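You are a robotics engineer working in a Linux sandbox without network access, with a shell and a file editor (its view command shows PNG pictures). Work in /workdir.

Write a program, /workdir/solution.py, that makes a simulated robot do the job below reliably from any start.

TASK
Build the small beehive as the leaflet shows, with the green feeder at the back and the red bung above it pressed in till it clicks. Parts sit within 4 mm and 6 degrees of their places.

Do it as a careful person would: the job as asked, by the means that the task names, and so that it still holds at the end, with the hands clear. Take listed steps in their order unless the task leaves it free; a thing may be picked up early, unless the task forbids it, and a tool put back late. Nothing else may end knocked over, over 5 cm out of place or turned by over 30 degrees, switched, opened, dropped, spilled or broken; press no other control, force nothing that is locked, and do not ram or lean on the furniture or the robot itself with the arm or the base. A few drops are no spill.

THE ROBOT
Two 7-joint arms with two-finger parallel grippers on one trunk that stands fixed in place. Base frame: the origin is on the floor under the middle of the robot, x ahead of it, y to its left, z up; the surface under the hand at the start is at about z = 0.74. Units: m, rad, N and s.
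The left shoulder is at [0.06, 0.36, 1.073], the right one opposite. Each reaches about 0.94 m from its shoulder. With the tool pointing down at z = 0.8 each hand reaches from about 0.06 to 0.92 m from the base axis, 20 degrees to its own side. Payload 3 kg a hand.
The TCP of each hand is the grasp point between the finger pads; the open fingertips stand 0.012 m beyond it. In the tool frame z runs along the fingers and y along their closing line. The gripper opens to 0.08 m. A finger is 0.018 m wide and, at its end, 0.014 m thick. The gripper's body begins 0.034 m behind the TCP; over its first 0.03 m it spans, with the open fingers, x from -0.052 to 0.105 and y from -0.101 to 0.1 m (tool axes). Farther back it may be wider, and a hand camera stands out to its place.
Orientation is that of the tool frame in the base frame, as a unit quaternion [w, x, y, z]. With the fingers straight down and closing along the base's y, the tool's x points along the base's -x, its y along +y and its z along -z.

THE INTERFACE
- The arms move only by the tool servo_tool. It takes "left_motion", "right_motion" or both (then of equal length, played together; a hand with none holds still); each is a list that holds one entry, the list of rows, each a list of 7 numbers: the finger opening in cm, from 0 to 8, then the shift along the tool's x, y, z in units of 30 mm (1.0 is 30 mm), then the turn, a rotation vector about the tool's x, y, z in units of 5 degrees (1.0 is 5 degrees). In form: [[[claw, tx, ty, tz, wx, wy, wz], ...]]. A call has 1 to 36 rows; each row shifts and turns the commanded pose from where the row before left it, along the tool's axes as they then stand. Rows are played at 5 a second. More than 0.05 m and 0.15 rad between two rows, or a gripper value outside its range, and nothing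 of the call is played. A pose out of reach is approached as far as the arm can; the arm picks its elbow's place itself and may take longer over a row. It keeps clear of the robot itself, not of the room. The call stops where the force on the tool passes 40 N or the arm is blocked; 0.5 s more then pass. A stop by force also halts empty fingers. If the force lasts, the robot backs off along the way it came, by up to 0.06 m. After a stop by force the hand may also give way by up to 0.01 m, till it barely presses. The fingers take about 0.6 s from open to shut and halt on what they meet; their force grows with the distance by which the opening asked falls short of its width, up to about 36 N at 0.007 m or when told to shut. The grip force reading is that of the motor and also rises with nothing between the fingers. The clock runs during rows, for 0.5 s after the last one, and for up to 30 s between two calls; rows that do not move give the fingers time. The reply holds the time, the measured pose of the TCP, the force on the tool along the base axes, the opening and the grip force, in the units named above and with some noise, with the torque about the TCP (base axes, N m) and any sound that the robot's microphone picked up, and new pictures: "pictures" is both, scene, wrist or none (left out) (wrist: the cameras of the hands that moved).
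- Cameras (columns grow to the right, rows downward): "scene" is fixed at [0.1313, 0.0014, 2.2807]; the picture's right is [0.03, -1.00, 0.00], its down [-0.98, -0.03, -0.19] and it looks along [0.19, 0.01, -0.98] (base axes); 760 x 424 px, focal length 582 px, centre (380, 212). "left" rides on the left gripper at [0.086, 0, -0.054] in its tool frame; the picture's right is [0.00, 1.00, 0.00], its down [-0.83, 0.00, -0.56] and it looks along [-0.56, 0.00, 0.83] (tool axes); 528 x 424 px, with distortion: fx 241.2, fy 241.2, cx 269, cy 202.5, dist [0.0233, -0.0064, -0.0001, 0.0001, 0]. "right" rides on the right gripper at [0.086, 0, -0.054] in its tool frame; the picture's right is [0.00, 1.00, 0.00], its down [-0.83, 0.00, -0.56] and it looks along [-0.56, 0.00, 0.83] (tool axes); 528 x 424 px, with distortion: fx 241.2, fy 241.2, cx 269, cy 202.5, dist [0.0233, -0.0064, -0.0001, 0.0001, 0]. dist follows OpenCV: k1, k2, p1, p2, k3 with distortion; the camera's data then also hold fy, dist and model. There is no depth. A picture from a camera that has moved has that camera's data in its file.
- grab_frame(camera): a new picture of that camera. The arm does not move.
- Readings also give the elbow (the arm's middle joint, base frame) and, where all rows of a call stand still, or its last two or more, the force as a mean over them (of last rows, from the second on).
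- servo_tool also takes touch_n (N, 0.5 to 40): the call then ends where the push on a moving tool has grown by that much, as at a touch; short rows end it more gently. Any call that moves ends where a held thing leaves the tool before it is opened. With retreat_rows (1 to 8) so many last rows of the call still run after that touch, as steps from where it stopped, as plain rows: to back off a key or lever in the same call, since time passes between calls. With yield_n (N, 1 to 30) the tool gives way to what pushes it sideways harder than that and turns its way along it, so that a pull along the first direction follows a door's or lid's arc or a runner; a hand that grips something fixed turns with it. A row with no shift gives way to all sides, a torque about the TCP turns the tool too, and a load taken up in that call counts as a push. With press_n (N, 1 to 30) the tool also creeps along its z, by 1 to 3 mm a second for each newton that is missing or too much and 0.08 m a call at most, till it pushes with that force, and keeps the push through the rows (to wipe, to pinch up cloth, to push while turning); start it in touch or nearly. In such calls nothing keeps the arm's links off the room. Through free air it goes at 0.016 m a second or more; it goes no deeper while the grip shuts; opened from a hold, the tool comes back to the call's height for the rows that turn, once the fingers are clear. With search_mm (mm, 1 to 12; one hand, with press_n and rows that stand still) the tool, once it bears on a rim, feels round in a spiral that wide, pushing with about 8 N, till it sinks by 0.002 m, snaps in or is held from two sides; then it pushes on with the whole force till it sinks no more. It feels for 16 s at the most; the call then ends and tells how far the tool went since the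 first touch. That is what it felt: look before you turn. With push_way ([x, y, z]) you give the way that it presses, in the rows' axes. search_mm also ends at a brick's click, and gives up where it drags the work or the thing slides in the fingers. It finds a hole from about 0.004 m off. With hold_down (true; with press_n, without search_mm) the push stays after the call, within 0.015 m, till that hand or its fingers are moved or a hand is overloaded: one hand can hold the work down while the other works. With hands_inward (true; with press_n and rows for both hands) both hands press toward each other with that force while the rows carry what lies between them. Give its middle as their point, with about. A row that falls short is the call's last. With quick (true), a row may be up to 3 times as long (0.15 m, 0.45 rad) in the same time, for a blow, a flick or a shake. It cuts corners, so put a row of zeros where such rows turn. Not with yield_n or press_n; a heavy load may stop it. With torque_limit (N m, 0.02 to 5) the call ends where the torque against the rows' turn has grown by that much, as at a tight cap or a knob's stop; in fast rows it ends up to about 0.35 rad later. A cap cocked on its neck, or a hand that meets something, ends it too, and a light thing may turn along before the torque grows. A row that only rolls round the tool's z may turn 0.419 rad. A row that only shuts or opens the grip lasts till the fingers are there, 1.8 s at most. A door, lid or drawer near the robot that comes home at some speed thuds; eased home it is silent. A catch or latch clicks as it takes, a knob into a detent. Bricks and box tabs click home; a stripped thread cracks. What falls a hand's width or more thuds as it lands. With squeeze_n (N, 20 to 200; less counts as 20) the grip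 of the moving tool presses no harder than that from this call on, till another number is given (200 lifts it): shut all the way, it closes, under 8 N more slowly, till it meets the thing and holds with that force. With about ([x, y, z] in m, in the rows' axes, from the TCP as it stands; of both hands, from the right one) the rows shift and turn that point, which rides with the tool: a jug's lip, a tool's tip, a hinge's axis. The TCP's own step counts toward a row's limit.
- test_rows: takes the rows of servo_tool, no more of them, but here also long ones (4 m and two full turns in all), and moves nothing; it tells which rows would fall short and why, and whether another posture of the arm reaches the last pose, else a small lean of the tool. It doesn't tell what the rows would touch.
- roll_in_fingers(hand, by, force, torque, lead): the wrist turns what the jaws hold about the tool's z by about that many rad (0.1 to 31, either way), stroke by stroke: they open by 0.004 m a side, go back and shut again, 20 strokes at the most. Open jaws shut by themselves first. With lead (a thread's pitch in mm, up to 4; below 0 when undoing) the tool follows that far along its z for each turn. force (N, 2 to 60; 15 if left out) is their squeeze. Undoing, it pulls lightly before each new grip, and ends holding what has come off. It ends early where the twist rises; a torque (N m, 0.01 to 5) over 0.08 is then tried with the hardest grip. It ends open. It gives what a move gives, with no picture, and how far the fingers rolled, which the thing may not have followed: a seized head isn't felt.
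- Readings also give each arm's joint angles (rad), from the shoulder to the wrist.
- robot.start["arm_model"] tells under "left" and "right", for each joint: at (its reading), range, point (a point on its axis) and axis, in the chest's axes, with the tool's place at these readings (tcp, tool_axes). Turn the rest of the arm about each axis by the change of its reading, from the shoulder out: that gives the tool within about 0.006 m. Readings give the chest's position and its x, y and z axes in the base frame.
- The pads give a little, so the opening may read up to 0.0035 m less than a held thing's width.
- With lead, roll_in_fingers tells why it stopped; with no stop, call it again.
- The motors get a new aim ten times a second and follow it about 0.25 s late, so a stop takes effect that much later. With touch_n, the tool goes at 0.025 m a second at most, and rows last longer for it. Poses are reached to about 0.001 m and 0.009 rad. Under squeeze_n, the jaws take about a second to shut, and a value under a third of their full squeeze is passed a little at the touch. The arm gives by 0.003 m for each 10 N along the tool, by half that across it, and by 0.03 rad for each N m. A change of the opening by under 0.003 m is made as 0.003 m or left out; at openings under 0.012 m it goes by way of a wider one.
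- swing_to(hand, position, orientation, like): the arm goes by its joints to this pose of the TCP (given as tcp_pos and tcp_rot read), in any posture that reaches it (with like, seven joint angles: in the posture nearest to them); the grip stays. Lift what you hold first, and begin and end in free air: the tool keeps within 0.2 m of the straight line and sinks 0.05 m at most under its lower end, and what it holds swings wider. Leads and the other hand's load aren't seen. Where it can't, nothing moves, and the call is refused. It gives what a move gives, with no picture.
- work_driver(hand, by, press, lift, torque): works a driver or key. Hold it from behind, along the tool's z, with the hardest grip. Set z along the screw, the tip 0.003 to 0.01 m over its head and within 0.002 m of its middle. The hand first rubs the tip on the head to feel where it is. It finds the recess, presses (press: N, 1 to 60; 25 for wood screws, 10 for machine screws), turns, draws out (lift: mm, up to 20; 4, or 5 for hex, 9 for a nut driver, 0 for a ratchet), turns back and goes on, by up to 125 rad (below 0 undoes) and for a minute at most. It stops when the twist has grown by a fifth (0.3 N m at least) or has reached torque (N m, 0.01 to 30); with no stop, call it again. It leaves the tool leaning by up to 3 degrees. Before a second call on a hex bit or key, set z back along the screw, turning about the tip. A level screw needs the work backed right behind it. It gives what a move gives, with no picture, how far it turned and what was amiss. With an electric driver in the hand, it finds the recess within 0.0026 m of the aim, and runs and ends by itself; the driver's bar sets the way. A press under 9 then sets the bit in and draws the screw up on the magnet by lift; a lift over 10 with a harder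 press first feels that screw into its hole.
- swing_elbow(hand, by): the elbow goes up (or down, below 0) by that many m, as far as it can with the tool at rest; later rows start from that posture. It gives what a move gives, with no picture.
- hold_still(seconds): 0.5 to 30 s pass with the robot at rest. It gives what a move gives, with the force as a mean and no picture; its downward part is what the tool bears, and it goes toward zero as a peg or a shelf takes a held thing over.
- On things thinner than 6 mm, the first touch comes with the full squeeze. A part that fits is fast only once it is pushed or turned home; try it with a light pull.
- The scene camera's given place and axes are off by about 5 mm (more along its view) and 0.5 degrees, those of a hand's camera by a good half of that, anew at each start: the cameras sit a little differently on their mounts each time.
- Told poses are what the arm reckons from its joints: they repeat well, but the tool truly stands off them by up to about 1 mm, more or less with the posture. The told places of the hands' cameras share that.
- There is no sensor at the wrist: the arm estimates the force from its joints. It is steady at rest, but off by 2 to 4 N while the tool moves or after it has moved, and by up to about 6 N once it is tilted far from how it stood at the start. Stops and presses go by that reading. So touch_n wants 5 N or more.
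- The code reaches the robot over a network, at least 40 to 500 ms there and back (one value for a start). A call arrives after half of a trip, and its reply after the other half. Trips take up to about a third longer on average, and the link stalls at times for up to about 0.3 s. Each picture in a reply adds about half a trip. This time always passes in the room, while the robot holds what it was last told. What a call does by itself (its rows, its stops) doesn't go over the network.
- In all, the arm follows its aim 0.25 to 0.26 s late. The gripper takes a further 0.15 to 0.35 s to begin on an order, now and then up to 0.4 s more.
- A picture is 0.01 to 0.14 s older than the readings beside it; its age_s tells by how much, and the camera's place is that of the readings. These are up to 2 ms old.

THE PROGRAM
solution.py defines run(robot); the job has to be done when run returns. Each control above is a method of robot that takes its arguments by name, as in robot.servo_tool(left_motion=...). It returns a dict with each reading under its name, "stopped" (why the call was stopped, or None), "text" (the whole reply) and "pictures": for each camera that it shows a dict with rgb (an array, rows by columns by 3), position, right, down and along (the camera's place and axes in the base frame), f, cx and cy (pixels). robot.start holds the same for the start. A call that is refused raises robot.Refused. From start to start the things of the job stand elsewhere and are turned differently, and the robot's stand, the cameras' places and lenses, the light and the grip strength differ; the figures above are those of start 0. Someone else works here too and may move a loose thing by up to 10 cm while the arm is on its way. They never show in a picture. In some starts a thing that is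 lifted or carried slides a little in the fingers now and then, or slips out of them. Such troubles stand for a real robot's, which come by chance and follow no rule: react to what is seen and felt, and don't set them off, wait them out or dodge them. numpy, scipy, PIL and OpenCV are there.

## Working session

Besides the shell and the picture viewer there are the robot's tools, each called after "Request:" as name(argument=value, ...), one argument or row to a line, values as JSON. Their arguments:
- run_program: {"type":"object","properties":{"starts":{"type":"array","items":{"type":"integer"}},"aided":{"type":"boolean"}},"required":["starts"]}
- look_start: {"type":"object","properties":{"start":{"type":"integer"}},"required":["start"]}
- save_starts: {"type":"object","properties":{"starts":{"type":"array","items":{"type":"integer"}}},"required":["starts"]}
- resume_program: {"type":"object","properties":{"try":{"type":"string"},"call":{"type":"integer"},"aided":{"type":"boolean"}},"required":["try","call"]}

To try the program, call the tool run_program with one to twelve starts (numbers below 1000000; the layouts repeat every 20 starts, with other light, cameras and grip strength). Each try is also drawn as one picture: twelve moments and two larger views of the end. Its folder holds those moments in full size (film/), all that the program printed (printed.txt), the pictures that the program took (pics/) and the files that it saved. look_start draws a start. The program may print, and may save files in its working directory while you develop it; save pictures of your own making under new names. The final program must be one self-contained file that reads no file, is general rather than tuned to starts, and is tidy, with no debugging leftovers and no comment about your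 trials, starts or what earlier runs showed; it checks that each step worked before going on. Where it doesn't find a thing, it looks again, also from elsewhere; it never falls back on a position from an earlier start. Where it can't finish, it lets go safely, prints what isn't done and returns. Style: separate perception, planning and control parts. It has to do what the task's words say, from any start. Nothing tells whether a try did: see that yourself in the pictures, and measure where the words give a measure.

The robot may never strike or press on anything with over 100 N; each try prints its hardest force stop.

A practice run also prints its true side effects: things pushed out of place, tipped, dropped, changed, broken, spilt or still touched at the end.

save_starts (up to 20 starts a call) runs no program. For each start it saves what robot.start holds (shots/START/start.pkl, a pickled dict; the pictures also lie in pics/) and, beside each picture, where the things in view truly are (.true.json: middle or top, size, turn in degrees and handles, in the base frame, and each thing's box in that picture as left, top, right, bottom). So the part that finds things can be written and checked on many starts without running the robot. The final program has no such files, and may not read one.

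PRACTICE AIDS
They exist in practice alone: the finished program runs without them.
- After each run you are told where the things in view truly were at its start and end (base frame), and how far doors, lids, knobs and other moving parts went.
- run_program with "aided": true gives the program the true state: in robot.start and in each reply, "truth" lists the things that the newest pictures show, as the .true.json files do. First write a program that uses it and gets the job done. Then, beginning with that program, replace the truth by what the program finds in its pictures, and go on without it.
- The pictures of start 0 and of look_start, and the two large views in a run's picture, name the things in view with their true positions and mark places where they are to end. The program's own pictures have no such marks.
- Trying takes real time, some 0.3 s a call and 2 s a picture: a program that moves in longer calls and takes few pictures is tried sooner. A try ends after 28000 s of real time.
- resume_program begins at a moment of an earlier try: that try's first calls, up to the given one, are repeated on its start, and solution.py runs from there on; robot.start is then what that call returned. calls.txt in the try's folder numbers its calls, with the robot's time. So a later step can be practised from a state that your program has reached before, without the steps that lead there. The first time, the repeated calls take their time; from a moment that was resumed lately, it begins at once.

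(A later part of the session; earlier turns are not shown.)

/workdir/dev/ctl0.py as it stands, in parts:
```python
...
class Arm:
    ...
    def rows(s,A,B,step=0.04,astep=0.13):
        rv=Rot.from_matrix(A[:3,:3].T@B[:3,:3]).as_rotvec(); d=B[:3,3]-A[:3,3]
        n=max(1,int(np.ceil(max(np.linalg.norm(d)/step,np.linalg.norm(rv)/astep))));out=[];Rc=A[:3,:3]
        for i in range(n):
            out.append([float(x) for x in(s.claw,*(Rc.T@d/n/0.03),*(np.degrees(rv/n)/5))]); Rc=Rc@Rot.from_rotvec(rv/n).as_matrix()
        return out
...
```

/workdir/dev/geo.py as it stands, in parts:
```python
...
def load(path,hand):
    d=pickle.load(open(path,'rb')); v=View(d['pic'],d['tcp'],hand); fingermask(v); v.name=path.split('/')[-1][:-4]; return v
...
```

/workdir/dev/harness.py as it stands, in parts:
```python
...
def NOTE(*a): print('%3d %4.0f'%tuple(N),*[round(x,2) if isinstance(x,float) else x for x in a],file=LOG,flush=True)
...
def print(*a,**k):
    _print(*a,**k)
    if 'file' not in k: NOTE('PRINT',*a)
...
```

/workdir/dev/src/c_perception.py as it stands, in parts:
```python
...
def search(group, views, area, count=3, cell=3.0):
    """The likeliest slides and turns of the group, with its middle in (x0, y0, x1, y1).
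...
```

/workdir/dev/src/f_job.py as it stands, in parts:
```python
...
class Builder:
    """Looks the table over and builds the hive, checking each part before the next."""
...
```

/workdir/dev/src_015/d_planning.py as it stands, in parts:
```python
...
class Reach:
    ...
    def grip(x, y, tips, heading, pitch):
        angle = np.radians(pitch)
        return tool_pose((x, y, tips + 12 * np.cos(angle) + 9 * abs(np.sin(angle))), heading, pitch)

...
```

```bash
cd /workdir/dev; python grade.py ../runs/046*; for r in 500 503 505 506 508; do echo == $r; grep -n "PRINT\|fallen\|way_out\|room_for\|stop\|swing" ../runs/046_start$r/log.txt | cut -c1-190; done
```

```text
../runs/046_start500 0.7 0.4 1.4 0.3 0.9 1.2 0.9 1.1 0.6 1.9 0.4 floor moved [0. 0.]
       2    5   short ['right hand out of reach, approached as far as the arm can: row 1']
      36   91   short ['left hand out of reach, approached as far as the arm can: row 1']
      37   92   short ['left hand out of reach, approached as far as the arm can: row 1']
      50  114   short ['left hand out of reach, approached as far as the arm can: row 1']
      65  140   short ['left hand out of reach, approached as far as the arm can: row 1']
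      66  141   short ['left hand out of reach, approached as far as the arm can: row 1']
      80  165   short ['right hand out of reach, approached as far as the arm can: row 1']
     130  251   stop left stopped in row 6 (left hand): the held thing left the tool [0.4044, 0.3394, 0.856] [0.3, 0.7, 0.3] []
     130  251 PRINT Trouble: the comb frame slipped out of the fingers.
     134  265   short ['left hand out of reach, approached as far as the arm can: row 1']
     139  274   short ['left hand out of reach, approached as far as the arm can: row 1']
     241  471   short ['left hand out of reach, approached as far as the arm can: row 1']
     242  472   short ['left hand out of reach, approached as far as the arm can: row 1']
     375  701   short ['left hand out of reach, approached as far as the arm can: row 1']
     retries: {}
../runs/046_start501 1.1 1.1 0.5 1.1 0.5 2.1 1.1 1.5 0.8 1.1 1.8 floor moved [0. 0.]
       2    5   short ['right hand out of reach, approached as far as the arm can: row 1']
      35   90   short ['left hand out of reach, approached as far as the arm can: row 1']
      36   91   short ['left hand out of reach, approached as far as the arm can: row 1']
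      65  142   short ['left hand out of reach, approached as far as the arm can: row 1']
     223  429   short ['left hand out of reach, approached as far as the arm can: row 1']
     267  511 PRINT Trouble: could not take the bung: the fingers closed to 0 mm.
     269  517   short ['left hand out of reach, approached as far as the arm can: row 1']
     276  535   short ['right hand out of reach, approached as far as the arm can: row 1']
     277  536   short ['right hand out of reach, approached as far as the arm can: row 1']
     384  739   short ['left hand out of reach, approached as far as the arm can: row 1']
     retries: {'comb frame @140': 3}
../runs/046_start502 0.8 0.6 0.4 0.5 0.6 0.7 0.9 1.8 1.3 1.0 1.5 floor moved [0. 0.]
       3    7   short ['right hand out of reach, approached as far as the arm can: row 1']
     281  524   short ['right hand out of reach, approached as far as the arm can: row 1']
     312  575   short ['left hand out of reach, approached as far as the arm can: row 1']
     361  667   short ['left hand out of reach, approached as far as the arm can: row 1']
     retries: {'entrance block @35': 2, 'comb frame @120': 2}
../runs/046_start503 0.6 1.7 1.6 1.5 1.5 1.5 1.5 1.3 1.1 0.0 0.9 floor moved [0. 0.]
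      35   68   short ['right hand out of reach, approached as far as the arm can: row 1']
      43  105 PRINT Trouble: could not take the body: the hand met something on its way.
      63  152   short ['left hand out of reach, approached as far as the arm can: row 1']
      64  153   short ['left hand out of reach, approached as far as the arm can: row 1']
      75  169   short ['left hand out of reach, approached as far as the arm can: row 1']
      76  170   short ['left hand out of reach, approached as far as the arm can: row 1']
      81  179   short ['left hand out of reach, approached as far as the arm can: row 1']
      82  180   short ['left hand out of reach, approached as far as the arm can: row 1']
      99  218   short ['left hand out of reach, approached as far as the arm can: row 1']
     100  219   short ['left hand out of reach, approached as far as the arm can: row 1']
     113  236   short ['left hand out of reach, approached as far as the arm can: row 1']
     114  237   short ['left hand out of reach, approached as far as the arm can: row 1']
     118  248   short ['left hand out of reach, approached as far as the arm can: row 1']
     153  312   short ['left hand out of reach, approached as far as the arm can: row 1']
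     154  313   short ['left hand out of reach, approached as far as the arm can: row 1']
     165  329   short ['left hand out of reach, approached as far as the arm can: row 1']
     166  330   short ['left hand out of reach, approached as far as the arm can: row 1']
     181  357   short ['left hand out of reach, approached as far as the arm can: row 1']
     182  358   short ['left hand out of reach, approached as far as the arm can: row 1']
     193  373   short ['left hand out of reach, approached as far as the arm can: row 1']
     194  374   short ['left hand out of reach, approached as far as the arm can: row 1']
     209  402   short ['left hand out of reach, approached as far as the arm can: row 1']
     210  403   short ['left hand out of reach, approached as far as the arm can: row 1']
     221  418   short ['left hand out of reach, approached as far as the arm can: row 1']
     222  419   short ['left hand out of reach, approached as far as the arm can: row 1']
     262  492   short ['left hand out of reach, approached as far as the arm can: row 1']
     265  497   short ['left hand out of reach, approached as far as the arm can: row 1']
     370  685   stop right stopped in row 18 (right hand): the held thing left the tool [0.5983, -0.191, 1.0122] [-0.8, -0.1, -0.5] ['heard: thud']
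     370  685 PRINT Trouble: the roof slipped out of the fingers.
     416  790   short ['right hand out of reach, approached as far as the arm can: row 1']
     retries: {}
../runs/046_start504 0.8 0.6 1.6 1.5 2.1 1.6 0.9 1.2 0.5 1.9 2.5 floor moved [0. 0.]
       3    6   short ['right hand out of reach, approached as far as the arm can: row 1']
      95  186   short ['right hand out of reach, approached as far as the arm can: row 1']
     216  392   short ['left hand out of reach, approached as far as the arm can: row 1']
     302  553   short ['right hand out of reach, approached as far as the arm can: row 1']
     304  556   short ['left hand out of reach, approached as far as the arm can: row 1']
     305  557   short ['left hand out of reach, approached as far as the arm can: row 1']
     319  576   short ['left hand out of reach, approached as far as the arm can: row 1']
     320  577   short ['left hand out of reach, approached as far as the arm can: row 1']
     326  589   short ['left hand out of reach, approached as far as the arm can: row 1']
     339  613   short ['left hand out of reach, approached as far as the arm can: row 1']
     340  614   short ['left hand out of reach, approached as far as the arm can: row 1']
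     351  628   short ['left hand out of reach, approached as far as the arm can: row 1']
     352  629   short ['left hand out of reach, approached as far as the arm can: row 1']
     358  641   short ['right hand out of reach, approached as far as the arm can: row 1']
     359  642   short ['right hand out of reach, approached as far as the arm can: row 1']
     372  665   short ['left hand out of reach, approached as far as the arm can: row 1']
     373  666   short ['left hand out of reach, approached as far as the arm can: row 1']
     379  681   short ['right hand out of reach, approached as far as the arm can: row 1']
     380  682   short ['right hand out of reach, approached as far as the arm can: row 1']
     392  696   short ['right hand out of reach, approached as far as the arm can: row 1']
     393  697   short ['right hand out of reach, approached as far as the arm can: row 1']
     retries: {'entrance block @48': 2, 'comb frame @135': 2}
../runs/046_start505 0.8 1.7 1.1 2.1 1.7 1.3 1.0 1.3 1.3 0.7 1.6 floor moved [0. 0.]
       2    5   short ['right hand out of reach, approached as far as the arm can: row 1']
      19   41   short ['left hand out of reach, approached as far as the arm can: row 1']
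      35   75   short ['right hand out of reach, approached as far as the arm can: row 1']
      37  100   short ['left hand out of reach, approached as far as the arm can: row 1']
      38  101   short ['left hand out of reach, approached as far as the arm can: row 1']
      68  164   short ['left hand out of reach, approached as far as the arm can: row 1']
     159  348   stop left stopped in row 7 (left hand): the held thing left the tool [0.4751, 0.3875, 0.8609] [-2.1, -0.4, 2.4] []
     159  348 PRINT Trouble: the comb frame slipped out of the fingers.
     163  361   short ['left hand out of reach, approached as far as the arm can: row 1']
     164  362   short ['left hand out of reach, approached as far as the arm can: row 1']
     205  463   stop left stopped in row 16 (left hand): the held thing left the tool [0.4672, 0.3197, 1.0027] [-2.4, -0.3, 1.7] ['heard: thud']
     205  463 PRINT Trouble: the comb frame slipped out of the fingers.
     331  748   short ['right hand out of reach, approached as far as the arm can: row 1']
     350  781   short ['right hand out of reach, approached as far as the arm can: row 1']
     351  782   short ['right hand out of reach, approached as far as the arm can: row 1']
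     367  819   short ['right hand out of reach, approached as far as the arm can: row 1']
     385  857   short ['left hand out of reach, approached as far as the arm can: row 1']
     415  918   short ['left hand out of reach, approached as far as the arm can: row 1']
     retries: {'feeder @96': 2, 'comb frame @216': 2}
../runs/046_start506 0.8 0.6 0.6 0.6 0.8 0.8 0.6 1.2 0.6 0.3 2.5 floor moved [1. 0.]
       3    7   short ['right hand out of reach, approached as far as the arm can: row 1']
     126  292   stop left stopped in row 5 (left hand): the held thing left the tool [0.5096, 0.378, 0.8563] [-0.3, -1.3, -2.3] []
     126  292 PRINT Trouble: the comb frame slipped out of the fingers.
     134  315   short ['left hand out of reach, approached as far as the arm can: row 1']
     135  316   short ['left hand out of reach, approached as far as the arm can: row 1']
     149  360   short ['left hand out of reach, approached as far as the arm can: row 1']
     150  361   short ['left hand out of reach, approached as far as the arm can: row 1']
     161  379   short ['left hand out of reach, approached as far as the arm can: row 1']
     162  380   short ['left hand out of reach, approached as far as the arm can: row 1']
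     178  417   short ['left hand out of reach, approached as far as the arm can: row 1']
     179  418   short ['left hand out of reach, approached as far as the arm can: row 1']
     190  437   short ['left hand out of reach, approached as far as the arm can: row 1']
     191  438   short ['left hand out of reach, approached as far as the arm can: row 1']
     206  471   short ['left hand out of reach, approached as far as the arm can: row 1']
     207  472   short ['left hand out of reach, approached as far as the arm can: row 1']
     217  489   short ['left hand out of reach, approached as far as the arm can: row 1']
     218  490   short ['left hand out of reach, approached as far as the arm can: row 1']
     233  523   short ['left hand out of reach, approached as far as the arm can: row 1']
     234  524   short ['left hand out of reach, approached as far as the arm can: row 1']
     244  540   short ['left hand out of reach, approached as far as the arm can: row 1']
     245  541   short ['left hand out of reach, approached as far as the arm can: row 1']
     262  579   short ['left hand out of reach, approached as far as the arm can: row 1']
     307  665   short ['right hand out of reach, approached as far as the arm can: row 1']
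     369  787   short ['left hand out of reach, approached as far as the arm can: row 1']
     388  827   short ['right hand out of reach, approached as far as the arm can: row 1']
     retries: {}
../runs/046_start507 0.6 1.2 2.6 2.4 1.2 1.9 1.7 1.6 0.6 1.1 1.9 floor moved [-1. -2.]
      36   90   short ['left hand out of reach, approached as far as the arm can: row 1']
      37   91   short ['left hand out of reach, approached as far as the arm can: row 1']
     201  377   short ['right hand out of reach, approached as far as the arm can: row 1']
     217  407   short ['left hand out of reach, approached as far as the arm can: row 1']
     231  434   short ['left hand out of reach, approached as far as the arm can: row 1']
     334  600   short ['left hand out of reach, approached as far as the arm can: row 1']
     354  634   short ['right hand out of reach, approached as far as the arm can: row 1']
     retries: {}
../runs/046_start508 0.6 0.8 1.1 0.5 1.7 0.7 0.9 1.2 1.3 2.0 1.6 floor moved [0. 0.]
       2    5   short ['right hand out of reach, approached as far as the arm can: row 1']
      19   35   short ['left hand out of reach, approached as far as the arm can: row 1']
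      35   63   short ['right hand out of reach, approached as far as the arm can: row 1']
     272  502   short ['left hand out of reach, approached as far as the arm can: row 1']
     273  502   short ['left hand out of reach, approached as far as the arm can: row 1']
     305  552   short ['left hand out of reach, approached as far as the arm can: row 1']
     319  575   short ['left hand out of reach, approached as far as the arm can: row 1']
     323  586   short ['left hand out of reach, approached as far as the arm can: row 1']
     324  587   short ['left hand out of reach, approached as far as the arm can: row 1']
     327  592   short ['left hand out of reach, approached as far as the arm can: row 1']
     328  593   short ['left hand out of reach, approached as far as the arm can: row 1']
     341  615   stop left stopped in row 7 (left hand): the held thing left the tool [0.5788, -0.1344, 0.8453] [-0.6, -3.9, 0.1] []
     341  615 PRINT Trouble: the roof slipped out of the fingers.
     372  687   short ['right hand out of reach, approached as far as the arm can: row 1']
     retries: {}
../runs/046_start509 0.6 0.8 1.1 0.6 0.8 0.6 0.9 2.4 2.1 2.1 2.6 floor moved [0. 0.]
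       3    7   short ['right hand out of reach, approached as far as the arm can: row 1']
      26   54   short ['right hand out of reach, approached as far as the arm can: row 1']
      27   55   short ['right hand out of reach, approached as far as the arm can: row 1']
      30   61   short ['right hand out of reach, approached as far as the arm can: row 1']
      31   62   short ['right hand out of reach, approached as far as the arm can: row 1']
      34   66   short ['right hand out of reach, approached as far as the arm can: row 1']
      35   67   short ['right hand out of reach, approached as far as the arm can: row 1']
      38   73   short ['right hand out of reach, approached as far as the arm can: row 1']
      39   74   short ['right hand out of reach, approached as far as the arm can: row 1']
     269  552   short ['right hand out of reach, approached as far as the arm can: row 1']
     362  729   short ['left hand out of reach, approached as far as the arm can: row 1']
     retries: {}
== 500
40:130  251   stop left stopped in row 6 (left hand): the held thing left the tool [0.4044, 0.3394, 0.856] [0.3, 0.7, 0.3] []
41:130  251 PRINT Trouble: the comb frame slipped out of the fingers.
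47:140  274 fallen comb frame True [404.1 340.5 794.1] 2 12.6s
105:308  580   stop left None [0.5623, 0.1773, 0.9209] [-4.2, 0.1, 20.1] ['heard: snap']
127:373  695 PRINT The hive is built.
== 503
4: 35   68 room_for entrance block ('body', 'left', 13.5, array([64.5,  0. , 95. ]), 0, array([40., -0.,  0.]), array([0., 0., 0.])) 0.5s
6: 43  105 PRINT Trouble: could not take the body: the hand met something on its way.
12: 49  118 fallen entrance block True [533.7 447.9 747. ] 0 3.0s
121:319  589   stop left None [0.6155, 0.0141, 0.9205] [-5.4, 1.2, 20.1] ['heard: snap']
138:370  685   stop right stopped in row 18 (right hand): the held thing left the tool [0.5983, -0.191, 1.0122] [-0.8, -0.1, -0.5] ['heard: thud']
139:370  685 PRINT Trouble: the roof slipped out of the fingers.
142:382  706 fallen roof True [ 595.5 -196.4  780.2] 0 17.8s
153:413  779 PRINT The hive is built.
== 505
52:159  348   stop left stopped in row 7 (left hand): the held thing left the tool [0.4751, 0.3875, 0.8609] [-2.1, -0.4, 2.4] []
53:159  348 PRINT Trouble: the comb frame slipped out of the fingers.
59:169  372 fallen comb frame True [475.  388.6 794. ] 2 12.8s
72:205  463   stop left stopped in row 16 (left hand): the held thing left the tool [0.4672, 0.3197, 1.0027] [-2.4, -0.3, 1.7] ['heard: thud']
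73:205  463 PRINT Trouble: the comb frame slipped out of the fingers.
77:216  488 fallen comb frame True [469.7 320.2 793.7] 2 12.3s
119:343  768   stop left None [0.6916, 0.1322, 0.9211] [-9.0, 1.3, 22.2] ['heard: snap']
145:413  911 PRINT The hive is built.
== 506
34:126  292   stop left stopped in row 5 (left hand): the held thing left the tool [0.5096, 0.378, 0.8563] [-0.3, -1.3, -2.3] []
35:126  292 PRINT Trouble: the comb frame slipped out of the fingers.
41:136  316 fallen comb frame True [510.6 378.2 793.4] 1 12.5s
115:318  683   stop left None [0.6238, -0.0005, 0.9223] [-3.5, 2.0, 19.6] ['heard: snap']
138:385  815 PRINT The hive is built.
== 508
90:286  522   stop left None [0.5785, 0.1135, 0.9199] [-4.5, 1.2, 16.9] ['heard: snap']
113:341  615   stop left stopped in row 7 (left hand): the held thing left the tool [0.5788, -0.1344, 0.8453] [-0.6, -3.9, 0.1] []
114:341  615 PRINT Trouble: the roof slipped out of the fingers.
118:349  634 fallen roof True [ 578.7 -136.1  780.6] 0 5.3s
130:382  696 PRINT The hive is built.
```

Request:
run_program(
  starts=[510,511,512,513,514,515,516,517,518,519],
  aided=true,
)

```text
start 510: the program ran to its end; ended at 754 s after 408 calls; force stops 0; side effects: none; picture: runs/047_start510/film.png
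truly, at the start (base frame, m): hive floor middle [0.536, 0.188, 0.767], turned -94.0 degrees; entrance block middle [0.572, 0.607, 0.748], turned -9.0 degrees; hive body middle [0.709, 0.432, 0.796], turned 22.0 degrees; comb frame middle [0.492, 0.475, 0.793], turned -2.0 degrees; comb frame middle [0.491, 0.442, 0.793], turned -2.0 degrees; comb frame middle [0.489, 0.374, 0.793], turned -2.0 degrees; comb frame middle [0.488, 0.34, 0.793], turned -2.0 degrees; frame feeder middle [0.49, 0.408, 0.793], turned -2.0 degrees; crown board middle [0.404, -0.016, 0.751], turned 5.0 degrees; queen cage middle [0.631, -0.22, 0.767], turned 46.0 degrees; hive roof middle [0.605, -0.035, 0.782], turned 0.0 degrees; feed bung middle [0.361, -0.193, 0.75], turned 109.0 degrees; frame stand middle [0.49, 0.408, 0.789], turned -2.0 degrees; leaflet middle [0.88, -0.117, 0.873], turned -83.0 degrees; cage block middle [0.47, -0.175, 0.755], turned -90.0 degrees
truly, at the end (base frame, m): hive floor middle [0.536, 0.187, 0.767], turned -94.0 degrees; hive body middle [0.554, 0.186, 0.84], turned 86.0 degrees; hive roof middle [0.555, 0.185, 0.924], turned 86.0 degrees; frame stand middle [0.491, 0.408, 0.789], turned -2.0 degrees
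Trouble: the comb frame slipped out of the fingers.
The hive is built.

start 511: the program ran to its end; ended at 728 s after 363 calls; force stops 0; side effects: none; picture: runs/047_start511/film.png
truly, at the start (base frame, m): hive floor middle [0.48, 0.1, 0.767], turned -97.0 degrees; entrance block middle [0.471, 0.446, 0.748], turned 169.0 degrees; hive body middle [0.623, 0.293, 0.796], turned 94.0 degrees; comb frame middle [0.367, 0.381, 0.793], turned 4.0 degrees; comb frame middle [0.369, 0.347, 0.793], turned 4.0 degrees; comb frame middle [0.374, 0.28, 0.793], turned 4.0 degrees; comb frame middle [0.376, 0.246, 0.793], turned 4.0 degrees; frame feeder middle [0.371, 0.314, 0.793], turned 4.0 degrees; crown board middle [0.353, -0.125, 0.751], turned 4.0 degrees; queen cage middle [0.284, 0.048, 0.767], turned 0.0 degrees; hive roof middle [0.55, -0.151, 0.782], turned -1.0 degrees; frame stand middle [0.371, 0.314, 0.789], turned 4.0 degrees; leaflet middle [0.79, -0.138, 0.873], turned -80.0 degrees
truly, at the end (base frame, m): hive floor middle [0.48, 0.1, 0.767], turned -97.0 degrees; entrance block middle [0.404, 0.11, 0.776], turned 84.0 degrees; hive body middle [0.498, 0.098, 0.84], turned 83.0 degrees; hive roof middle [0.497, 0.098, 0.924], turned 83.0 degrees; frame stand middle [0.371, 0.312, 0.789], turned 4.0 degrees
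The hive is built.

start 512: the program ran to its end; ended at 688 s after 362 calls; force stops 0; side effects: none; picture: runs/047_start512/film.png
truly, at the start (base frame, m): hive floor middle [0.696, 0.113, 0.767], turned 90.0 degrees; entrance block middle [0.681, 0.533, 0.748], turned -127.0 degrees; hive body middle [0.838, 0.357, 0.796], turned 102.0 degrees; comb frame middle [0.558, 0.385, 0.793], turned 9.0 degrees; comb frame middle [0.563, 0.351, 0.793], turned 9.0 degrees; comb frame middle [0.573, 0.284, 0.793], turned 9.0 degrees; comb frame middle [0.578, 0.25, 0.793], turned 9.0 degrees; frame feeder middle [0.568, 0.317, 0.793], turned 9.0 degrees; crown board middle [0.504, -0.103, 0.751], turned 6.0 degrees; queen cage middle [0.496, -0.359, 0.767], turned 81.0 degrees; hive roof middle [0.697, -0.106, 0.782], turned -3.0 degrees; feed bung middle [0.457, -0.258, 0.75], turned -1.0 degrees; frame stand middle [0.568, 0.317, 0.789], turned 9.0 degrees; cage block middle [0.57, -0.275, 0.755], turned -90.0 degrees; leaflet middle [0.965, -0.261, 0.873], turned -79.0 degrees
truly, at the end (base frame, m): hive floor middle [0.696, 0.113, 0.767], turned 90.0 degrees; hive body middle [0.677, 0.114, 0.84], turned 90.0 degrees; hive roof middle [0.676, 0.113, 0.924], turned -90.0 degrees
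The hive is built.

start 513: the program ran to its end; ended at 776 s after 415 calls; force stops 0; side effects: none; picture: runs/047_start513/film.png
truly, at the start (base frame, m): hive floor middle [0.644, 0.206, 0.767], turned -90.0 degrees; entrance block middle [0.447, 0.565, 0.748], turned -5.0 degrees; hive body middle [0.723, 0.468, 0.796], turned -150.0 degrees; comb frame middle [0.493, 0.492, 0.793], turned -15.0 degrees; comb frame middle [0.484, 0.459, 0.793], turned -15.0 degrees; comb frame middle [0.465, 0.394, 0.793], turned -15.0 degrees; comb frame middle [0.456, 0.361, 0.793], turned -15.0 degrees; frame feeder middle [0.475, 0.426, 0.793], turned -15.0 degrees; crown board middle [0.465, 0.008, 0.751], turned 8.0 degrees; queen cage middle [0.66, -0.207, 0.767], turned 39.0 degrees; hive roof middle [0.667, -0.02, 0.782], turned 3.0 degrees; frame stand middle [0.475, 0.426, 0.789], turned -15.0 degrees; cage block middle [0.52, -0.175, 0.755], turned -90.0 degrees; leaflet middle [0.925, -0.141, 0.873], turned -92.0 degrees
truly, at the end (base frame, m): hive floor middle [0.644, 0.206, 0.767], turned -90.0 degrees; entrance block middle [0.568, 0.206, 0.776], turned -90.0 degrees; hive body middle [0.661, 0.206, 0.84], turned -90.0 degrees; hive roof middle [0.659, 0.204, 0.924], turned 90.0 degrees; frame stand middle [0.475, 0.428, 0.789], turned -15.0 degrees
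Trouble: the body slipped out of the fingers.
The hive is built.

start 514: the program ran to its end; ended at 732 s after 379 calls; force stops 0; side effects: none; picture: runs/047_start514/film.png
truly, at the start (base frame, m): hive floor middle [0.541, 0.19, 0.767], turned -95.0 degrees; entrance block middle [0.737, 0.608, 0.748], turned 16.0 degrees; hive body middle [0.637, 0.41, 0.796], turned 5.0 degrees; comb frame middle [0.454, 0.463, 0.793], turned 0.0 degrees; comb frame middle [0.454, 0.429, 0.793], turned 0.0 degrees; comb frame middle [0.455, 0.361, 0.793], turned 0.0 degrees; comb frame middle [0.455, 0.327, 0.793], turned 0.0 degrees; frame feeder middle [0.455, 0.395, 0.793], turned 0.0 degrees; crown board middle [0.472, -0.015, 0.751], turned 0.0 degrees; queen cage middle [0.554, -0.188, 0.767], turned -8.0 degrees; hive roof middle [0.716, -0.117, 0.782], turned -2.0 degrees; feed bung middle [0.456, -0.198, 0.75], turned 166.0 degrees; frame stand middle [0.455, 0.395, 0.789], turned 0.0 degrees; cage block middle [0.55, -0.226, 0.755], turned -75.0 degrees
truly, at the end (base frame, m): hive floor middle [0.541, 0.19, 0.767], turned -95.0 degrees; entrance block middle [0.465, 0.196, 0.776], turned -95.0 degrees; hive body middle [0.559, 0.188, 0.84], turned 85.0 degrees; hive roof middle [0.56, 0.188, 0.924], turned 85.0 degrees; frame stand middle [0.455, 0.393, 0.789], turned 0.0 degrees
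Trouble: the queen cage is not where it was.
The hive is built.

start 515: the program ran to its end; ended at 780 s after 375 calls; force stops 0; side effects: none; picture: runs/047_start515/film.png
truly, at the start (base frame, m): hive floor middle [0.63, 0.005, 0.767], turned 82.0 degrees; entrance block middle [0.536, 0.379, 0.748], turned 8.0 degrees; hive body middle [0.665, 0.22, 0.796], turned 0.0 degrees; comb frame middle [0.455, 0.292, 0.793], turned 6.0 degrees; comb frame middle [0.459, 0.258, 0.793], turned 6.0 degrees; comb frame middle [0.466, 0.191, 0.793], turned 6.0 degrees; comb frame middle [0.47, 0.157, 0.793], turned 6.0 degrees; frame feeder middle [0.462, 0.225, 0.793], turned 6.0 degrees; crown board middle [0.464, -0.223, 0.751], turned -2.0 degrees; queen cage middle [0.459, 0.039, 0.767], turned 141.0 degrees; hive roof middle [0.654, -0.264, 0.782], turned 3.0 degrees; feed bung middle [0.45, -0.424, 0.75], turned -128.0 degrees; frame stand middle [0.462, 0.225, 0.789], turned 6.0 degrees; cage block middle [0.52, -0.375, 0.755], turned -90.0 degrees
truly, at the end (base frame, m): hive floor middle [0.63, 0.005, 0.767], turned 82.0 degrees; hive body middle [0.614, 0.007, 0.84], turned 82.0 degrees; hive roof middle [0.614, 0.007, 0.924], turned -98.0 degrees; cage block middle [0.52, -0.375, 0.755], turned -90.0 degrees
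Trouble: could not take the crown board: the fingers closed to 0 mm.
The hive is built.

start 516: the program ran to its end; ended at 700 s after 367 calls; force stops 0; side effects: none; picture: runs/047_start516/film.png
truly, at the start (base frame, m): hive floor middle [0.649, 0.029, 0.767], turned -90.0 degrees; entrance block middle [0.575, 0.454, 0.748], turned 178.0 degrees; hive body middle [0.8, 0.286, 0.796], turned 100.0 degrees; comb frame middle [0.562, 0.286, 0.793], turned -4.0 degrees; comb frame middle [0.559, 0.252, 0.793], turned -4.0 degrees; comb frame middle [0.554, 0.185, 0.793], turned -4.0 degrees; comb frame middle [0.552, 0.151, 0.793], turned -4.0 degrees; frame feeder middle [0.557, 0.218, 0.793], turned -4.0 degrees; crown board middle [0.498, -0.188, 0.751], turned 3.0 degrees; queen cage middle [0.501, -0.324, 0.767], turned 37.0 degrees; hive roof middle [0.744, -0.233, 0.782], turned 177.0 degrees; feed bung middle [0.499, -0.396, 0.75], turned -97.0 degrees; frame stand middle [0.557, 0.218, 0.789], turned -4.0 degrees; cage block middle [0.57, -0.325, 0.755], turned -90.0 degrees; leaflet middle [0.972, -0.286, 0.873], turned -95.0 degrees
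truly, at the end (base frame, m): hive floor middle [0.65, 0.027, 0.767], turned -89.0 degrees; entrance block middle [0.574, 0.026, 0.776], turned 91.0 degrees; hive body middle [0.669, 0.028, 0.84], turned 91.0 degrees; hive roof middle [0.668, 0.028, 0.924], turned 91.0 degrees
The hive is built.

start 517: the program ran to its end; ended at 666 s after 369 calls; force stops 0; side effects: none; picture: runs/047_start517/film.png
truly, at the start (base frame, m): hive floor middle [0.647, 0.136, 0.767], turned 90.0 degrees; entrance block middle [0.487, 0.547, 0.748], turned -171.0 degrees; hive body middle [0.812, 0.361, 0.796], turned 95.0 degrees; comb frame middle [0.504, 0.417, 0.793], turned 11.0 degrees; comb frame middle [0.511, 0.384, 0.793], turned 11.0 degrees; comb frame middle [0.523, 0.317, 0.793], turned 11.0 degrees; comb frame middle [0.53, 0.284, 0.793], turned 11.0 degrees; frame feeder middle [0.517, 0.35, 0.793], turned 11.0 degrees; crown board middle [0.473, -0.059, 0.751], turned -4.0 degrees; queen cage middle [0.581, -0.345, 0.767], turned 12.0 degrees; hive roof middle [0.683, -0.172, 0.782], turned 169.0 degrees; feed bung middle [0.433, -0.243, 0.75], turned -93.0 degrees; frame stand middle [0.517, 0.35, 0.789], turned 11.0 degrees; cage block middle [0.52, -0.225, 0.755], turned -90.0 degrees
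truly, at the end (base frame, m): hive floor middle [0.647, 0.136, 0.767], turned 90.0 degrees; hive body middle [0.631, 0.135, 0.84], turned 90.0 degrees; hive roof middle [0.631, 0.135, 0.924], turned -90.0 degrees; frame stand middle [0.517, 0.35, 0.789], turned 11.0 degrees
The hive is built.

start 518: the program ran to its end; ended at 725 s after 394 calls; force stops 0; side effects: none; picture: runs/047_start518/film.png
truly, at the start (base frame, m): hive floor middle [0.683, 0.057, 0.767], turned 91.0 degrees; entrance block middle [0.533, 0.491, 0.748], turned 134.0 degrees; hive body middle [0.761, 0.313, 0.796], turned -177.0 degrees; comb frame middle [0.517, 0.346, 0.793], turned 7.0 degrees; comb frame middle [0.522, 0.312, 0.793], turned 7.0 degrees; comb frame middle [0.53, 0.245, 0.793], turned 7.0 degrees; comb frame middle [0.535, 0.211, 0.793], turned 7.0 degrees; frame feeder middle [0.526, 0.279, 0.793], turned 7.0 degrees; crown board middle [0.551, -0.177, 0.751], turned 0.0 degrees; queen cage middle [0.64, -0.431, 0.767], turned 4.0 degrees; hive roof middle [0.756, -0.309, 0.782], turned 92.0 degrees; feed bung middle [0.498, -0.362, 0.75], turned -94.0 degrees; frame stand middle [0.526, 0.279, 0.789], turned 7.0 degrees; cage block middle [0.57, -0.325, 0.755], turned -90.0 degrees
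truly, at the end (base frame, m): hive floor middle [0.684, 0.057, 0.767], turned 91.0 degrees; hive body middle [0.666, 0.056, 0.84], turned -89.0 degrees; hive roof middle [0.668, 0.055, 0.924], turned 91.0 degrees
The hive is built.

start 519: the program ran to its end; ended at 699 s after 365 calls; force stops 0; side effects: none; picture: runs/047_start519/film.png
truly, at the start (base frame, m): hive floor middle [0.587, 0.083, 0.767], turned -89.0 degrees; entrance block middle [0.71, 0.486, 0.748], turned -43.0 degrees; hive body middle [0.711, 0.309, 0.796], turned -6.0 degrees; comb frame middle [0.477, 0.386, 0.793], turned -5.0 degrees; comb frame middle [0.474, 0.352, 0.793], turned -5.0 degrees; comb frame middle [0.468, 0.285, 0.793], turned -5.0 degrees; comb frame middle [0.465, 0.251, 0.793], turned -5.0 degrees; frame feeder middle [0.471, 0.319, 0.793], turned -5.0 degrees; crown board middle [0.464, -0.122, 0.751], turned -10.0 degrees; queen cage middle [0.397, -0.329, 0.767], turned -88.0 degrees; hive roof middle [0.675, -0.172, 0.782], turned 2.0 degrees; feed bung middle [0.53, -0.379, 0.75], turned -178.0 degrees; frame stand middle [0.471, 0.319, 0.789], turned -5.0 degrees; cage block middle [0.52, -0.275, 0.755], turned -90.0 degrees
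truly, at the end (base frame, m): hive floor middle [0.587, 0.083, 0.767], turned -89.0 degrees; entrance block middle [0.51, 0.082, 0.776], turned -89.0 degrees; hive body middle [0.604, 0.083, 0.84], turned 91.0 degrees; hive roof middle [0.605, 0.083, 0.924], turned -88.0 degrees; frame stand middle [0.471, 0.318, 0.789], turned -5.0 degrees
The hive is built.
```

```bash
cd /workdir/dev; python grade.py ../runs/047* | grep -v short; for r in 513 514 515; do echo == $r; grep -n "PRINT\|fallen\|way_out\|room_for\|stop\|swing\|locate.*False" ../runs/047_start$r/log.txt | cut -c1-190; done
```

```text
../runs/047_start510 1.0 0.6 0.7 0.7 0.6 1.9 1.5 1.9 1.7 2.4 1.7 floor moved [ 0. -1.]
     125  239   stop left stopped in row 5 (left hand): the held thing left the tool [0.4921, 0.4753, 0.8553] [2.7, -0.6, -0.6] []
     125  239 PRINT Trouble: the comb frame slipped out of the fingers.
     retries: {'comb frame @182': 3}
../runs/047_start511 0.7 0.6 1.2 1.1 0.6 1.1 0.2 1.2 0.8 1.4 0.4 floor moved [0. 0.]
     retries: {'comb frame @169': 2}
../runs/047_start512 1.1 1.8 1.8 1.8 1.5 1.8 1.8 2.1 2.3 1.9 2.5 floor moved [0. 0.]
     retries: {'comb frame @169': 2}
../runs/047_start513 0.5 0.5 1.1 1.1 0.5 1.1 0.5 1.1 1.4 0.4 3.2([ 2.  -2.5  0. ] y0 t0) floor moved [0. 0.]
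      97  191 PRINT Trouble: the body slipped out of the fingers.
     retries: {'roof @369': 3}
../runs/047_start514 0.7 0.7 1.7 1.8 0.8 1.5 1.4 1.9 1.4 1.5 1.6 floor moved [0. 0.]
     311  590 PRINT Trouble: the queen cage is not where it was.
     retries: {'comb frame @142': 2, 'comb frame @171': 2, 'crown board @225': 2}
../runs/047_start515 0.4 1.4 1.1 1.3 1.4 1.7 1.4 1.7 1.8 1.5 1.4 floor moved [0. 0.]
     229  473 PRINT Trouble: could not take the crown board: the fingers closed to 0 mm.
     retries: {}
../runs/047_start516 0.6 1.7 1.6 1.9 2.3 2.7([-2.3  1.5  0. ] y0 t0) 2.4 2.0 1.6 2.3 0.9 floor moved [ 1. -2.]
     retries: {'entrance block @35': 2, 'comb frame @145': 2, 'comb frame @174': 2}
../runs/047_start517 0.5 1.8 1.8 1.1 1.5 1.5 1.5 1.8 2.0 2.6([ 1.  -2.4  0. ] y0 t0) 1.8 floor moved [0. 0.]
     retries: {'comb frame @142': 2, 'comb frame @173': 2}
../runs/047_start518 0.6 0.9 1.6 1.2 0.9 0.6 0.5 1.3 0.7 1.3 2.3 floor moved [1. 0.]
     retries: {'body @62': 4, 'comb frame @135': 2, 'comb frame @168': 2}
../runs/047_start519 0.6 0.6 0.7 0.5 0.9 0.6 0.5 1.2 0.7 1.3 0.6 floor moved [0. 0.]
     retries: {}
== 513
6: 35   66 room_for entrance block ('entrance block', 'left', 13.2, array([57. ,  0. , 16.1]), 12, array([20. , 34.6, -0. ]), array([ -0.,  -0., -30.])) 1.1s
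28: 97  191 PRINT Trouble: the body slipped out of the fingers.
31:104  205 fallen body True [778.1 477.6 796.5] 0 28.9s
107:328  629   stop left None [0.7299, 0.1758, 0.922] [-7.9, 4.6, 22.1] ['heard: snap']
139:412  766 PRINT The hive is built.
== 514
98:299  570   stop left None [0.6261, 0.153, 0.922] [-3.6, 5.1, 16.2] ['heard: snap']
102:311  590 locate queen cage False 0.5 [ 554.8 -188.5  767.1] 0.0 0.0s
103:311  590 PRINT Trouble: the queen cage is not where it was.
108:319  608 fallen queen cage True [ 554.9 -187.6  767.5] 0 7.8s
128:377  720 PRINT The hive is built.
== 515
76:229  473 PRINT Trouble: could not take the crown board: the fingers closed to 0 mm.
82:236  490 fallen crown board True [ 427.9 -163.5  751.1] 0 9.7s
103:305  637   stop left None [0.5507, 0.0463, 0.922] [-5.1, 6.3, 16.4] ['heard: snap']
125:372  768 PRINT The hive is built.
```

```bash
cd /workdir/dev; sed -n 122,140p ../runs/047_start513/log.txt | cut -c1-190; cat grade.py; for r in ../runs/046* ../runs/047*; do grep "landed roof" $r/log.txt | tail -1; done
```

```text
366  692 landed queen cage 0.77 [ 1.1  0.2 -1.   0.  -1.5  0.2] 1.0s
366  692 plan roof ('left', 0.2, array([ 0.,  0., 81.]), 0) 0.0s
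369  702 hive floor 0.75 [-0.7  2.   0.8  0.2  0.1  0.1] bung [732.1 175.7 899.9] 0.4s
369  702 plan roof ('left', 0.3, array([ 0.,  0., 81.]), 0) 0.0s
372  707 locate roof True 0.89 [667.5 -21.1 781.7] 2.7 1.4s
382  727 held roof 0.8 [-0.4  0.1 -0.  -0.  -0.2  0.1] 0.5s
387  739 held roof 0.89 [ 0.   0.  -0.3  0.  -0.3  0.1] 0.1s
391  747   lowered roof [-0.7  0.4 -2.7  0.1 -0.1 -0. ] 0
392  747 held roof 0.9 [ 0.   0.3  0.2 -0.  -1.   0. ] 0.1s
395  750 held roof 0.89 [ 0.   0.1 -0.2  0.   0.1  0. ] 0.1s
398  754   lowered roof [-0.8  0.2 -2.3  0.   0.1  0. ] 0
399  754 held roof 0.91 [ 0.  -0.1  0.3  0.1 -1.  -0. ] 0.1s
402  757 held roof 0.9 [-0.  -0.1  0.2  0.  -0.1  0. ] 0.1s
405  761   lowered roof [-1.  -0.   0.2  0.1  0.3  0. ] 0
406  761 held roof 0.91 [ 0.   0.  -0.3 -0.  -0.1 -0. ] 0.1s
412  766 hive floor 0.87 [ 0.4  0.1 -0.5 -0.2 -0.  -0. ] bung [731.7 175.2 899.2] 0.7s
412  766 landed roof 0.91 [ 1.  -2.2  0.3  0.2 -0.1  0. ] 0.2s
412  766 PRINT The hive is built.
414  772   short ['left hand out of reach, approached as far as the arm can: row 1']
"""grade.py runs... : last known true pose of each part against its seat (floor frame), and anomalies of the log"""
import sys,pickle,re,numpy as np
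np.set_printoptions(precision=1,suppress=True,linewidth=200)
SEAT={'entrance block':[(0,-76.5,776)],'hive body':[(0,17.5,840)],'frame feeder':[(0,85.5,844)],'comb frame':[(0,17.5+34*k,844) for k in(1,0,-1,-2)],
 'crown board':[(0,17.5,901)],'feed bung':[(30,85.7,899.4)],'queen cage':[(-36,.4,882)],'hive roof':[(0,17.5,924)]}
for run in sys.argv[1:]:
    H=pickle.load(open(run+'/hist.pkl','rb')); last={}; fl=None; f0=None
    for n,name,r,held in H:
        T=r.get('truth') or []
        for t in T:
            if t['name']=='hive floor': fl=t; f0=f0 or t
        for t in T:
            if t['name'] in SEAT and fl:
                a=np.radians(fl['yaw']); c=(np.array(t['centre'])-[*fl['centre'][:2],0])*1000
                c=np.array([c[0]*np.cos(a)+c[1]*np.sin(a),-c[0]*np.sin(a)+c[1]*np.cos(a),c[2]])
                S=np.array(SEAT[t['name']]); k=np.linalg.norm(S-c,axis=1).argmin(); e=c-S[k]
                if t['name']=='comb frame' and np.linalg.norm(e)>17: continue
                last[t['name'],k]=(e,0 if t['name'] in('feed bung','queen cage') else (t['yaw']-fl['yaw']+90)%180-90,t.get('tilt',0))
    out=[]
    for nm,S in SEAT.items():
        for k in range(len(S)):
            v=last.get((nm,k))
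            out.append('NONE' if v is None else '%.1f'%np.linalg.norm(v[0])+('(%s y%d t%d)'%v if np.linalg.norm(v[0])>2.6 or abs(v[1])>2 or v[2]>2 else ''))
    print(run,' '.join(out),'floor moved',(np.array(fl['centre'])-f0['centre'])[:2]*1000 if fl else None)
    L=open(run+'/log.txt').read().splitlines(); low={}
    prev=None
    for l in L:
        m=re.match(r'\s*(\d+)\s+\d+\s+lowered (\D+) \[',l)
        if m: low.setdefault(cur,[]).append(m[1])
        if ' plan ' in l: cur=l.split('(')[0].split(None,3)[3]+'@'+l.split()[0]
        if re.search('PRINT Tr|PRINT St|short|stop|Error',l) and 'snap' not in l: print('    ',l[:190])
    print('     retries:',{k:len(v) for k,v in low.items() if len(v)>1})
373  695 landed roof 0.95 [-0.1  0.6  0.1  0.   0.   0.1] 0.2s
382  732 landed roof 0.96 [-0.5 -1.1  0.   0.   0.3  0.2] 0.2s
359  660 landed roof 0.96 [ 0.3  0.5  0.  -0.1 -0.3 -0.1] 0.2s
413  779 landed roof 0.91 [ 0.3  0.1  0.  -0.2 -0.1 -0.1] 0.2s
395  697 landed roof 0.86 [-0.2  1.1  0.1  0.  -0.  -0.3] 1.6s
413  911 landed roof 0.94 [-0.1  0.1  0.1 -0.1 -0.1 -0.1] 0.2s
385  815 landed roof 0.89 [ 0.4  1.8 -0.2 -0.1 -0.1  0. ] 0.2s
351  624 landed roof 0.9 [ 0.   1.1  0.  -0.1 -0.1 -0.2] 0.2s
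382  696 landed roof 0.94 [ 0.3  1.4 -0.2 -0.   0.1  0.1] 0.2s
360  722 landed roof 0.94 [ 0.4  1.4 -0.1 -0.1 -0.1 -0.1] 0.2s
391  715 landed roof 0.95 [ 0.4  0.5  0.1  0.1 -0.1 -0. ] 0.2s
361  715 landed roof 0.75 [-0.3 -0.4  0.2 -0.1 -0.   0.1] 1.6s
359  676 landed roof 0.91 [-0.2  1.  -0.   0.2  0.  -0.1] 0.2s
412  766 landed roof 0.91 [ 1.  -2.2  0.3  0.2 -0.1  0. ] 0.2s
377  720 landed roof 0.77 [-0.4  0.8  0.1  0.2  0.  -0.2] 1.6s
372  768 landed roof 0.89 [ 0.  -0.6 -0.1  0.2  0.  -0.1] 0.2s
364  689 landed roof 0.89 [ 0.5  0.5 -0.2 -0.1  0.1 -0.2] 0.2s
367  656 landed roof 0.88 [-0.   0.1  0.1 -0.2 -0.1  0. ] 0.2s
391  714 landed roof 0.89 [-0.3 -1.3  0.1  0.2  0.1 -0.2] 0.2s
362  688 landed roof 0.9 [ 0.2  0.9 -0.2 -0.1  0.   0.2] 0.2s
```

```bash
cd /workdir/dev; cat > t_slipstat.py <<'E'
import pickle,glob,numpy as np,re
np.set_printoptions(precision=0,suppress=True)
for run in sorted(glob.glob('../runs/0*')):
    try: H=pickle.load(open(run+'/hist.pkl','rb'))
    except Exception: continue
    if not H or len(H[0])<4: continue
    try: L=open(run+'/log.txt').read()
    except: continue
    ns=[int(m[1]) for m in re.finditer(r'(\d+) +\d+ PRINT Trouble: the (.*) slipped',L)]
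    for n in ns:
        k=next(i for i,h in enumerate(H) if h[0]==n); r=H[k][2]
        if 'INJECTED' in str(r.get('stopped')) or not H[k][3] or re.search(r'\n *%d .*INJECTED'%n,L): continue
        side,name=H[k][3][-1]; j=k
        while H[j-1][3]: j-=1
        p0=np.array(H[j-1][2][side+'_tcp_pos'])*1000; p1=np.array(r[side+'_tcp_pos'])*1000
        print(run[8:],name,'dt %.1f'%(r['time']-H[j-1][2]['time']),'moved',p1-p0,str(r.get('stopped'))[-32:])
E
python t_slipstat.py
```

```text
014_start1 feeder dt 1.6 moved [ 0. -0. 22.] ded pose is now the measured one
014_start5 crown board dt 2.2 moved [ 0. -0. 25.] ded pose is now the measured oneTraceback (most recent call last):
  File "/workdir/dev/t_slipstat.py", line 15, in <module>
    p0=np.array(H[j-1][2][side+'_tcp_pos'])*1000; p1=np.array(r[side+'_tcp_pos'])*1000
                ~~~~~~~~~^^^^^^^^^^^^^^^^^
KeyError: 'left_tcp_pos'
```

```bash
cd /workdir/dev; sed -i "s/        p0=np.array(H\[j-1\]/        while side+'_tcp_pos' not in H[j-1][2]: j-=1\n        p0=np.array(H[j-1]/; s/str(r.get('stopped'))\[-32:\]/str(r.get('stopped'))[:60]/" t_slipstat.py; python t_slipstat.py; grep -l slipped ../runs/019*/printed.txt ../runs/040*/printed.txt | xargs grep slipped
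```

```text
014_start1 feeder dt 1.6 moved [ 0. -0. 22.] stopped in row 6 (left hand): the held thing left the tool; 
014_start5 crown board dt 2.2 moved [ 0. -0. 25.] stopped in row 7 (left hand): the held thing left the tool; 
015_start1 comb frame dt 7.9 moved [138. -89. 167.] stopped in row 7 (left hand): the held thing left the tool; 
015_start2 bung dt 1.9 moved [-0. -1. 25.] stopped in row 7 (right hand): the held thing left the tool;
015_start5 body dt 5.6 moved [  1.  -0. 113.] stopped in row 10 (left hand): the held thing left the tool;
015_start6 comb frame dt 2.5 moved [ 1.  0. 26.] stopped in row 7 (left hand): the held thing left the tool; 
018_start1 crown board dt 3.4 moved [ 0.  1. 61.] stopped in row 4 (left hand): the held thing left the tool; 
018_start2 comb frame dt 2.1 moved [ 1.  0. 25.] stopped in row 7 (left hand): the held thing left the tool; 
018_start2 comb frame dt 2.0 moved [ 0.  0. 25.] stopped in row 7 (left hand): the held thing left the tool; 
018_start6 comb frame dt 4.3 moved [ 0. -0. 64.] stopped in row 5 (left hand): the held thing left the tool; 
020_start14 comb frame dt 4.8 moved [ 0. -1. 86.] stopped in row 7 (left hand): the held thing left the tool; 
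020_start14 crown board dt 2.8 moved [-0. -0. 25.] stopped in row 7 (left hand): the held thing left the tool; 
020_start16 body dt 4.4 moved [ 1.  0. 60.] stopped in row 4 (left hand): the held thing left the tool; 
020_start2 queen cage dt 11.4 moved [104. -12. 248.] stopped in row 21 (right hand): the held thing left the tool
020_start9 comb frame dt 9.4 moved [113. -15. 184.] stopped in row 14 (left hand): the held thing left the tool;
020_start9 comb frame dt 4.1 moved [ 0. -1. 95.] stopped in row 8 (left hand): the held thing left the tool; 
020_start9 comb frame dt 11.4 moved [  45. -130.  168.] stopped in row 6 (left hand): the held thing left the tool; 
021_start109 roof dt 3.1 moved [-0.  0. 26.] stopped in row 7 (left hand): the held thing left the tool; 
021_start113 comb frame dt 2.0 moved [-0.  0. 25.] stopped in row 7 (left hand): the held thing left the tool; 
021_start113 roof dt 4.5 moved [  0.  -1. 121.] stopped in row 10 (left hand): the held thing left the tool;
034_start200 bung dt 6.1 moved [ -0.   0. 173.] stopped in row 15 (left hand): the held thing left the tool;
034_start204 comb frame dt 9.2 moved [ 39. -94. 169.] stopped in row 6 (left hand): the held thing left the tool; 
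034_start204 crown board dt 4.7 moved [-0. -0. 88.] stopped in row 7 (left hand): the held thing left the tool; 
034_start210 bung dt 11.2 moved [ -0.  -0. 151.] stopped in row 13 (right hand): the held thing left the tool
035_start209 comb frame dt 11.7 moved [  47. -125.  168.] stopped in row 7 (left hand): the held thing left the tool; 
035_start214 comb frame dt 2.0 moved [-0. -1. 23.] stopped in row 6 (left hand): the held thing left the tool; 
035_start214 comb frame dt 3.9 moved [-0.  0. 57.] stopped in row 4 (left hand): the held thing left the tool; 
035_start214 comb frame dt 2.5 moved [-0. -1. 26.] stopped in row 7 (left hand): the held thing left the tool; 
039_start224 comb frame dt 4.1 moved [-0.  0. 60.] stopped in row 4 (left hand): the held thing left the tool; 
042_start307 comb frame dt 1.7 moved [-0.  0. 21.] stopped in row 6 (left hand): the held thing left the tool; 
042_start307 comb frame dt 1.6 moved [ 0. -0. 19.] stopped in row 5 (left hand): the held thing left the tool; 
042_start312 comb frame dt 2.4 moved [-0. -0. 24.] stopped in row 6 (left hand): the held thing left the tool; 
046_start500 comb frame dt 1.5 moved [ 0.  0. 21.] stopped in row 6 (left hand): the held thing left the tool; 
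046_start503 roof dt 6.9 moved [  0.  -1. 192.] stopped in row 18 (right hand): the held thing left the tool
046_start505 comb frame dt 2.8 moved [-0.  0. 26.] stopped in row 7 (left hand): the held thing left the tool; 
046_start505 comb frame dt 6.6 moved [ -0.   0. 168.] stopped in row 16 (left hand): the held thing left the tool;
046_start506 comb frame dt 2.2 moved [-0. -0. 21.] stopped in row 5 (left hand): the held thing left the tool; 
046_start508 roof dt 2.3 moved [ 0. -1. 25.] stopped in row 7 (left hand): the held thing left the tool; 
047_start510 comb frame dt 1.5 moved [-0. -0. 20.] stopped in row 5 (left hand): the held thing left the tool; 
047_start513 body dt 5.6 moved [  1.   0. 118.] None
../runs/019_start27/printed.txt:Trouble: the body slipped out of the fingers.
../runs/019_start29/printed.txt:Trouble: the entrance block slipped out of the fingers.
../runs/040_start307/printed.txt:Trouble: the bung slipped out of the fingers.
../runs/040_start312/printed.txt:Trouble: the bung slipped out of the fingers.
../runs/040_start319/printed.txt:Trouble: the comb frame slipped out of the fingers.
```

```bash
cd /workdir/dev; cat > faults.py <<'E'
# practice only: opens the fingers during a lift or carry, to practise finding and picking up dropped parts
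DROPS=[[0,3,8,10],[1,4,9,8],[2,7,10,9],[5,6,0,9],[3,8,9,7],[2,4,1,8],[6,5,8,9]]   # indices into Builder.parts
def fault(proxy,k):
    b=B[0]
    if not DROPS or not b: return None
    if not FAULT:
        seed=int(abs(sum(proxy.start['left_tcp_pos'])+3*sum(proxy.start['right_tcp_pos']))*1e4)+SEED
        FAULT['rng']=R=np.random.default_rng(seed); FAULT['todo']={b.parts[i]:R.uniform(50,200) if R.random()<.65 else R.uniform(200,340) for i in DROPS[R.integers(len(DROPS))]}
        NOTE('FAULTS',[(p.name,round(d)) for p,d in FAULT['todo'].items()])
    side='left' if 'left_motion' in k else 'right'; arm=b.arms[side]; rows=k[side+'_motion'][0]
    if arm.held not in FAULT['todo']: return None
    way=np.cumsum(norm(np.array(rows)[:,1:4],axis=1)*30); left=FAULT['todo'][arm.held]
    if way[-1]<left or 'touch_n' in k:
        FAULT['todo'][arm.held]-=way[-1]; return None
    del FAULT['todo'][arm.held]; at=max(0,int(np.searchsorted(way,left))-1)
    new=[list(r) for r in rows[:at+2]]+[[0.]*7 for _ in range(2)]
    for r in new[at:]: r[0]=(arm.grip.width+8)/10
    new+=[[0.]*7 for _ in range(5)]
    r=dict(proxy.r.servo_tool(**{side+'_motion':[new[:36]]},pictures='none')); r['stopped']='INJECTED drop at row %d of %d'%(at,len(rows))
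    return r
SEED=7
E
sed -i 's/PRINT Tr|PRINT St|short|stop|Error/PRINT Tr|PRINT St|stop|Error/' grade.py
```

```text
(no output)
```

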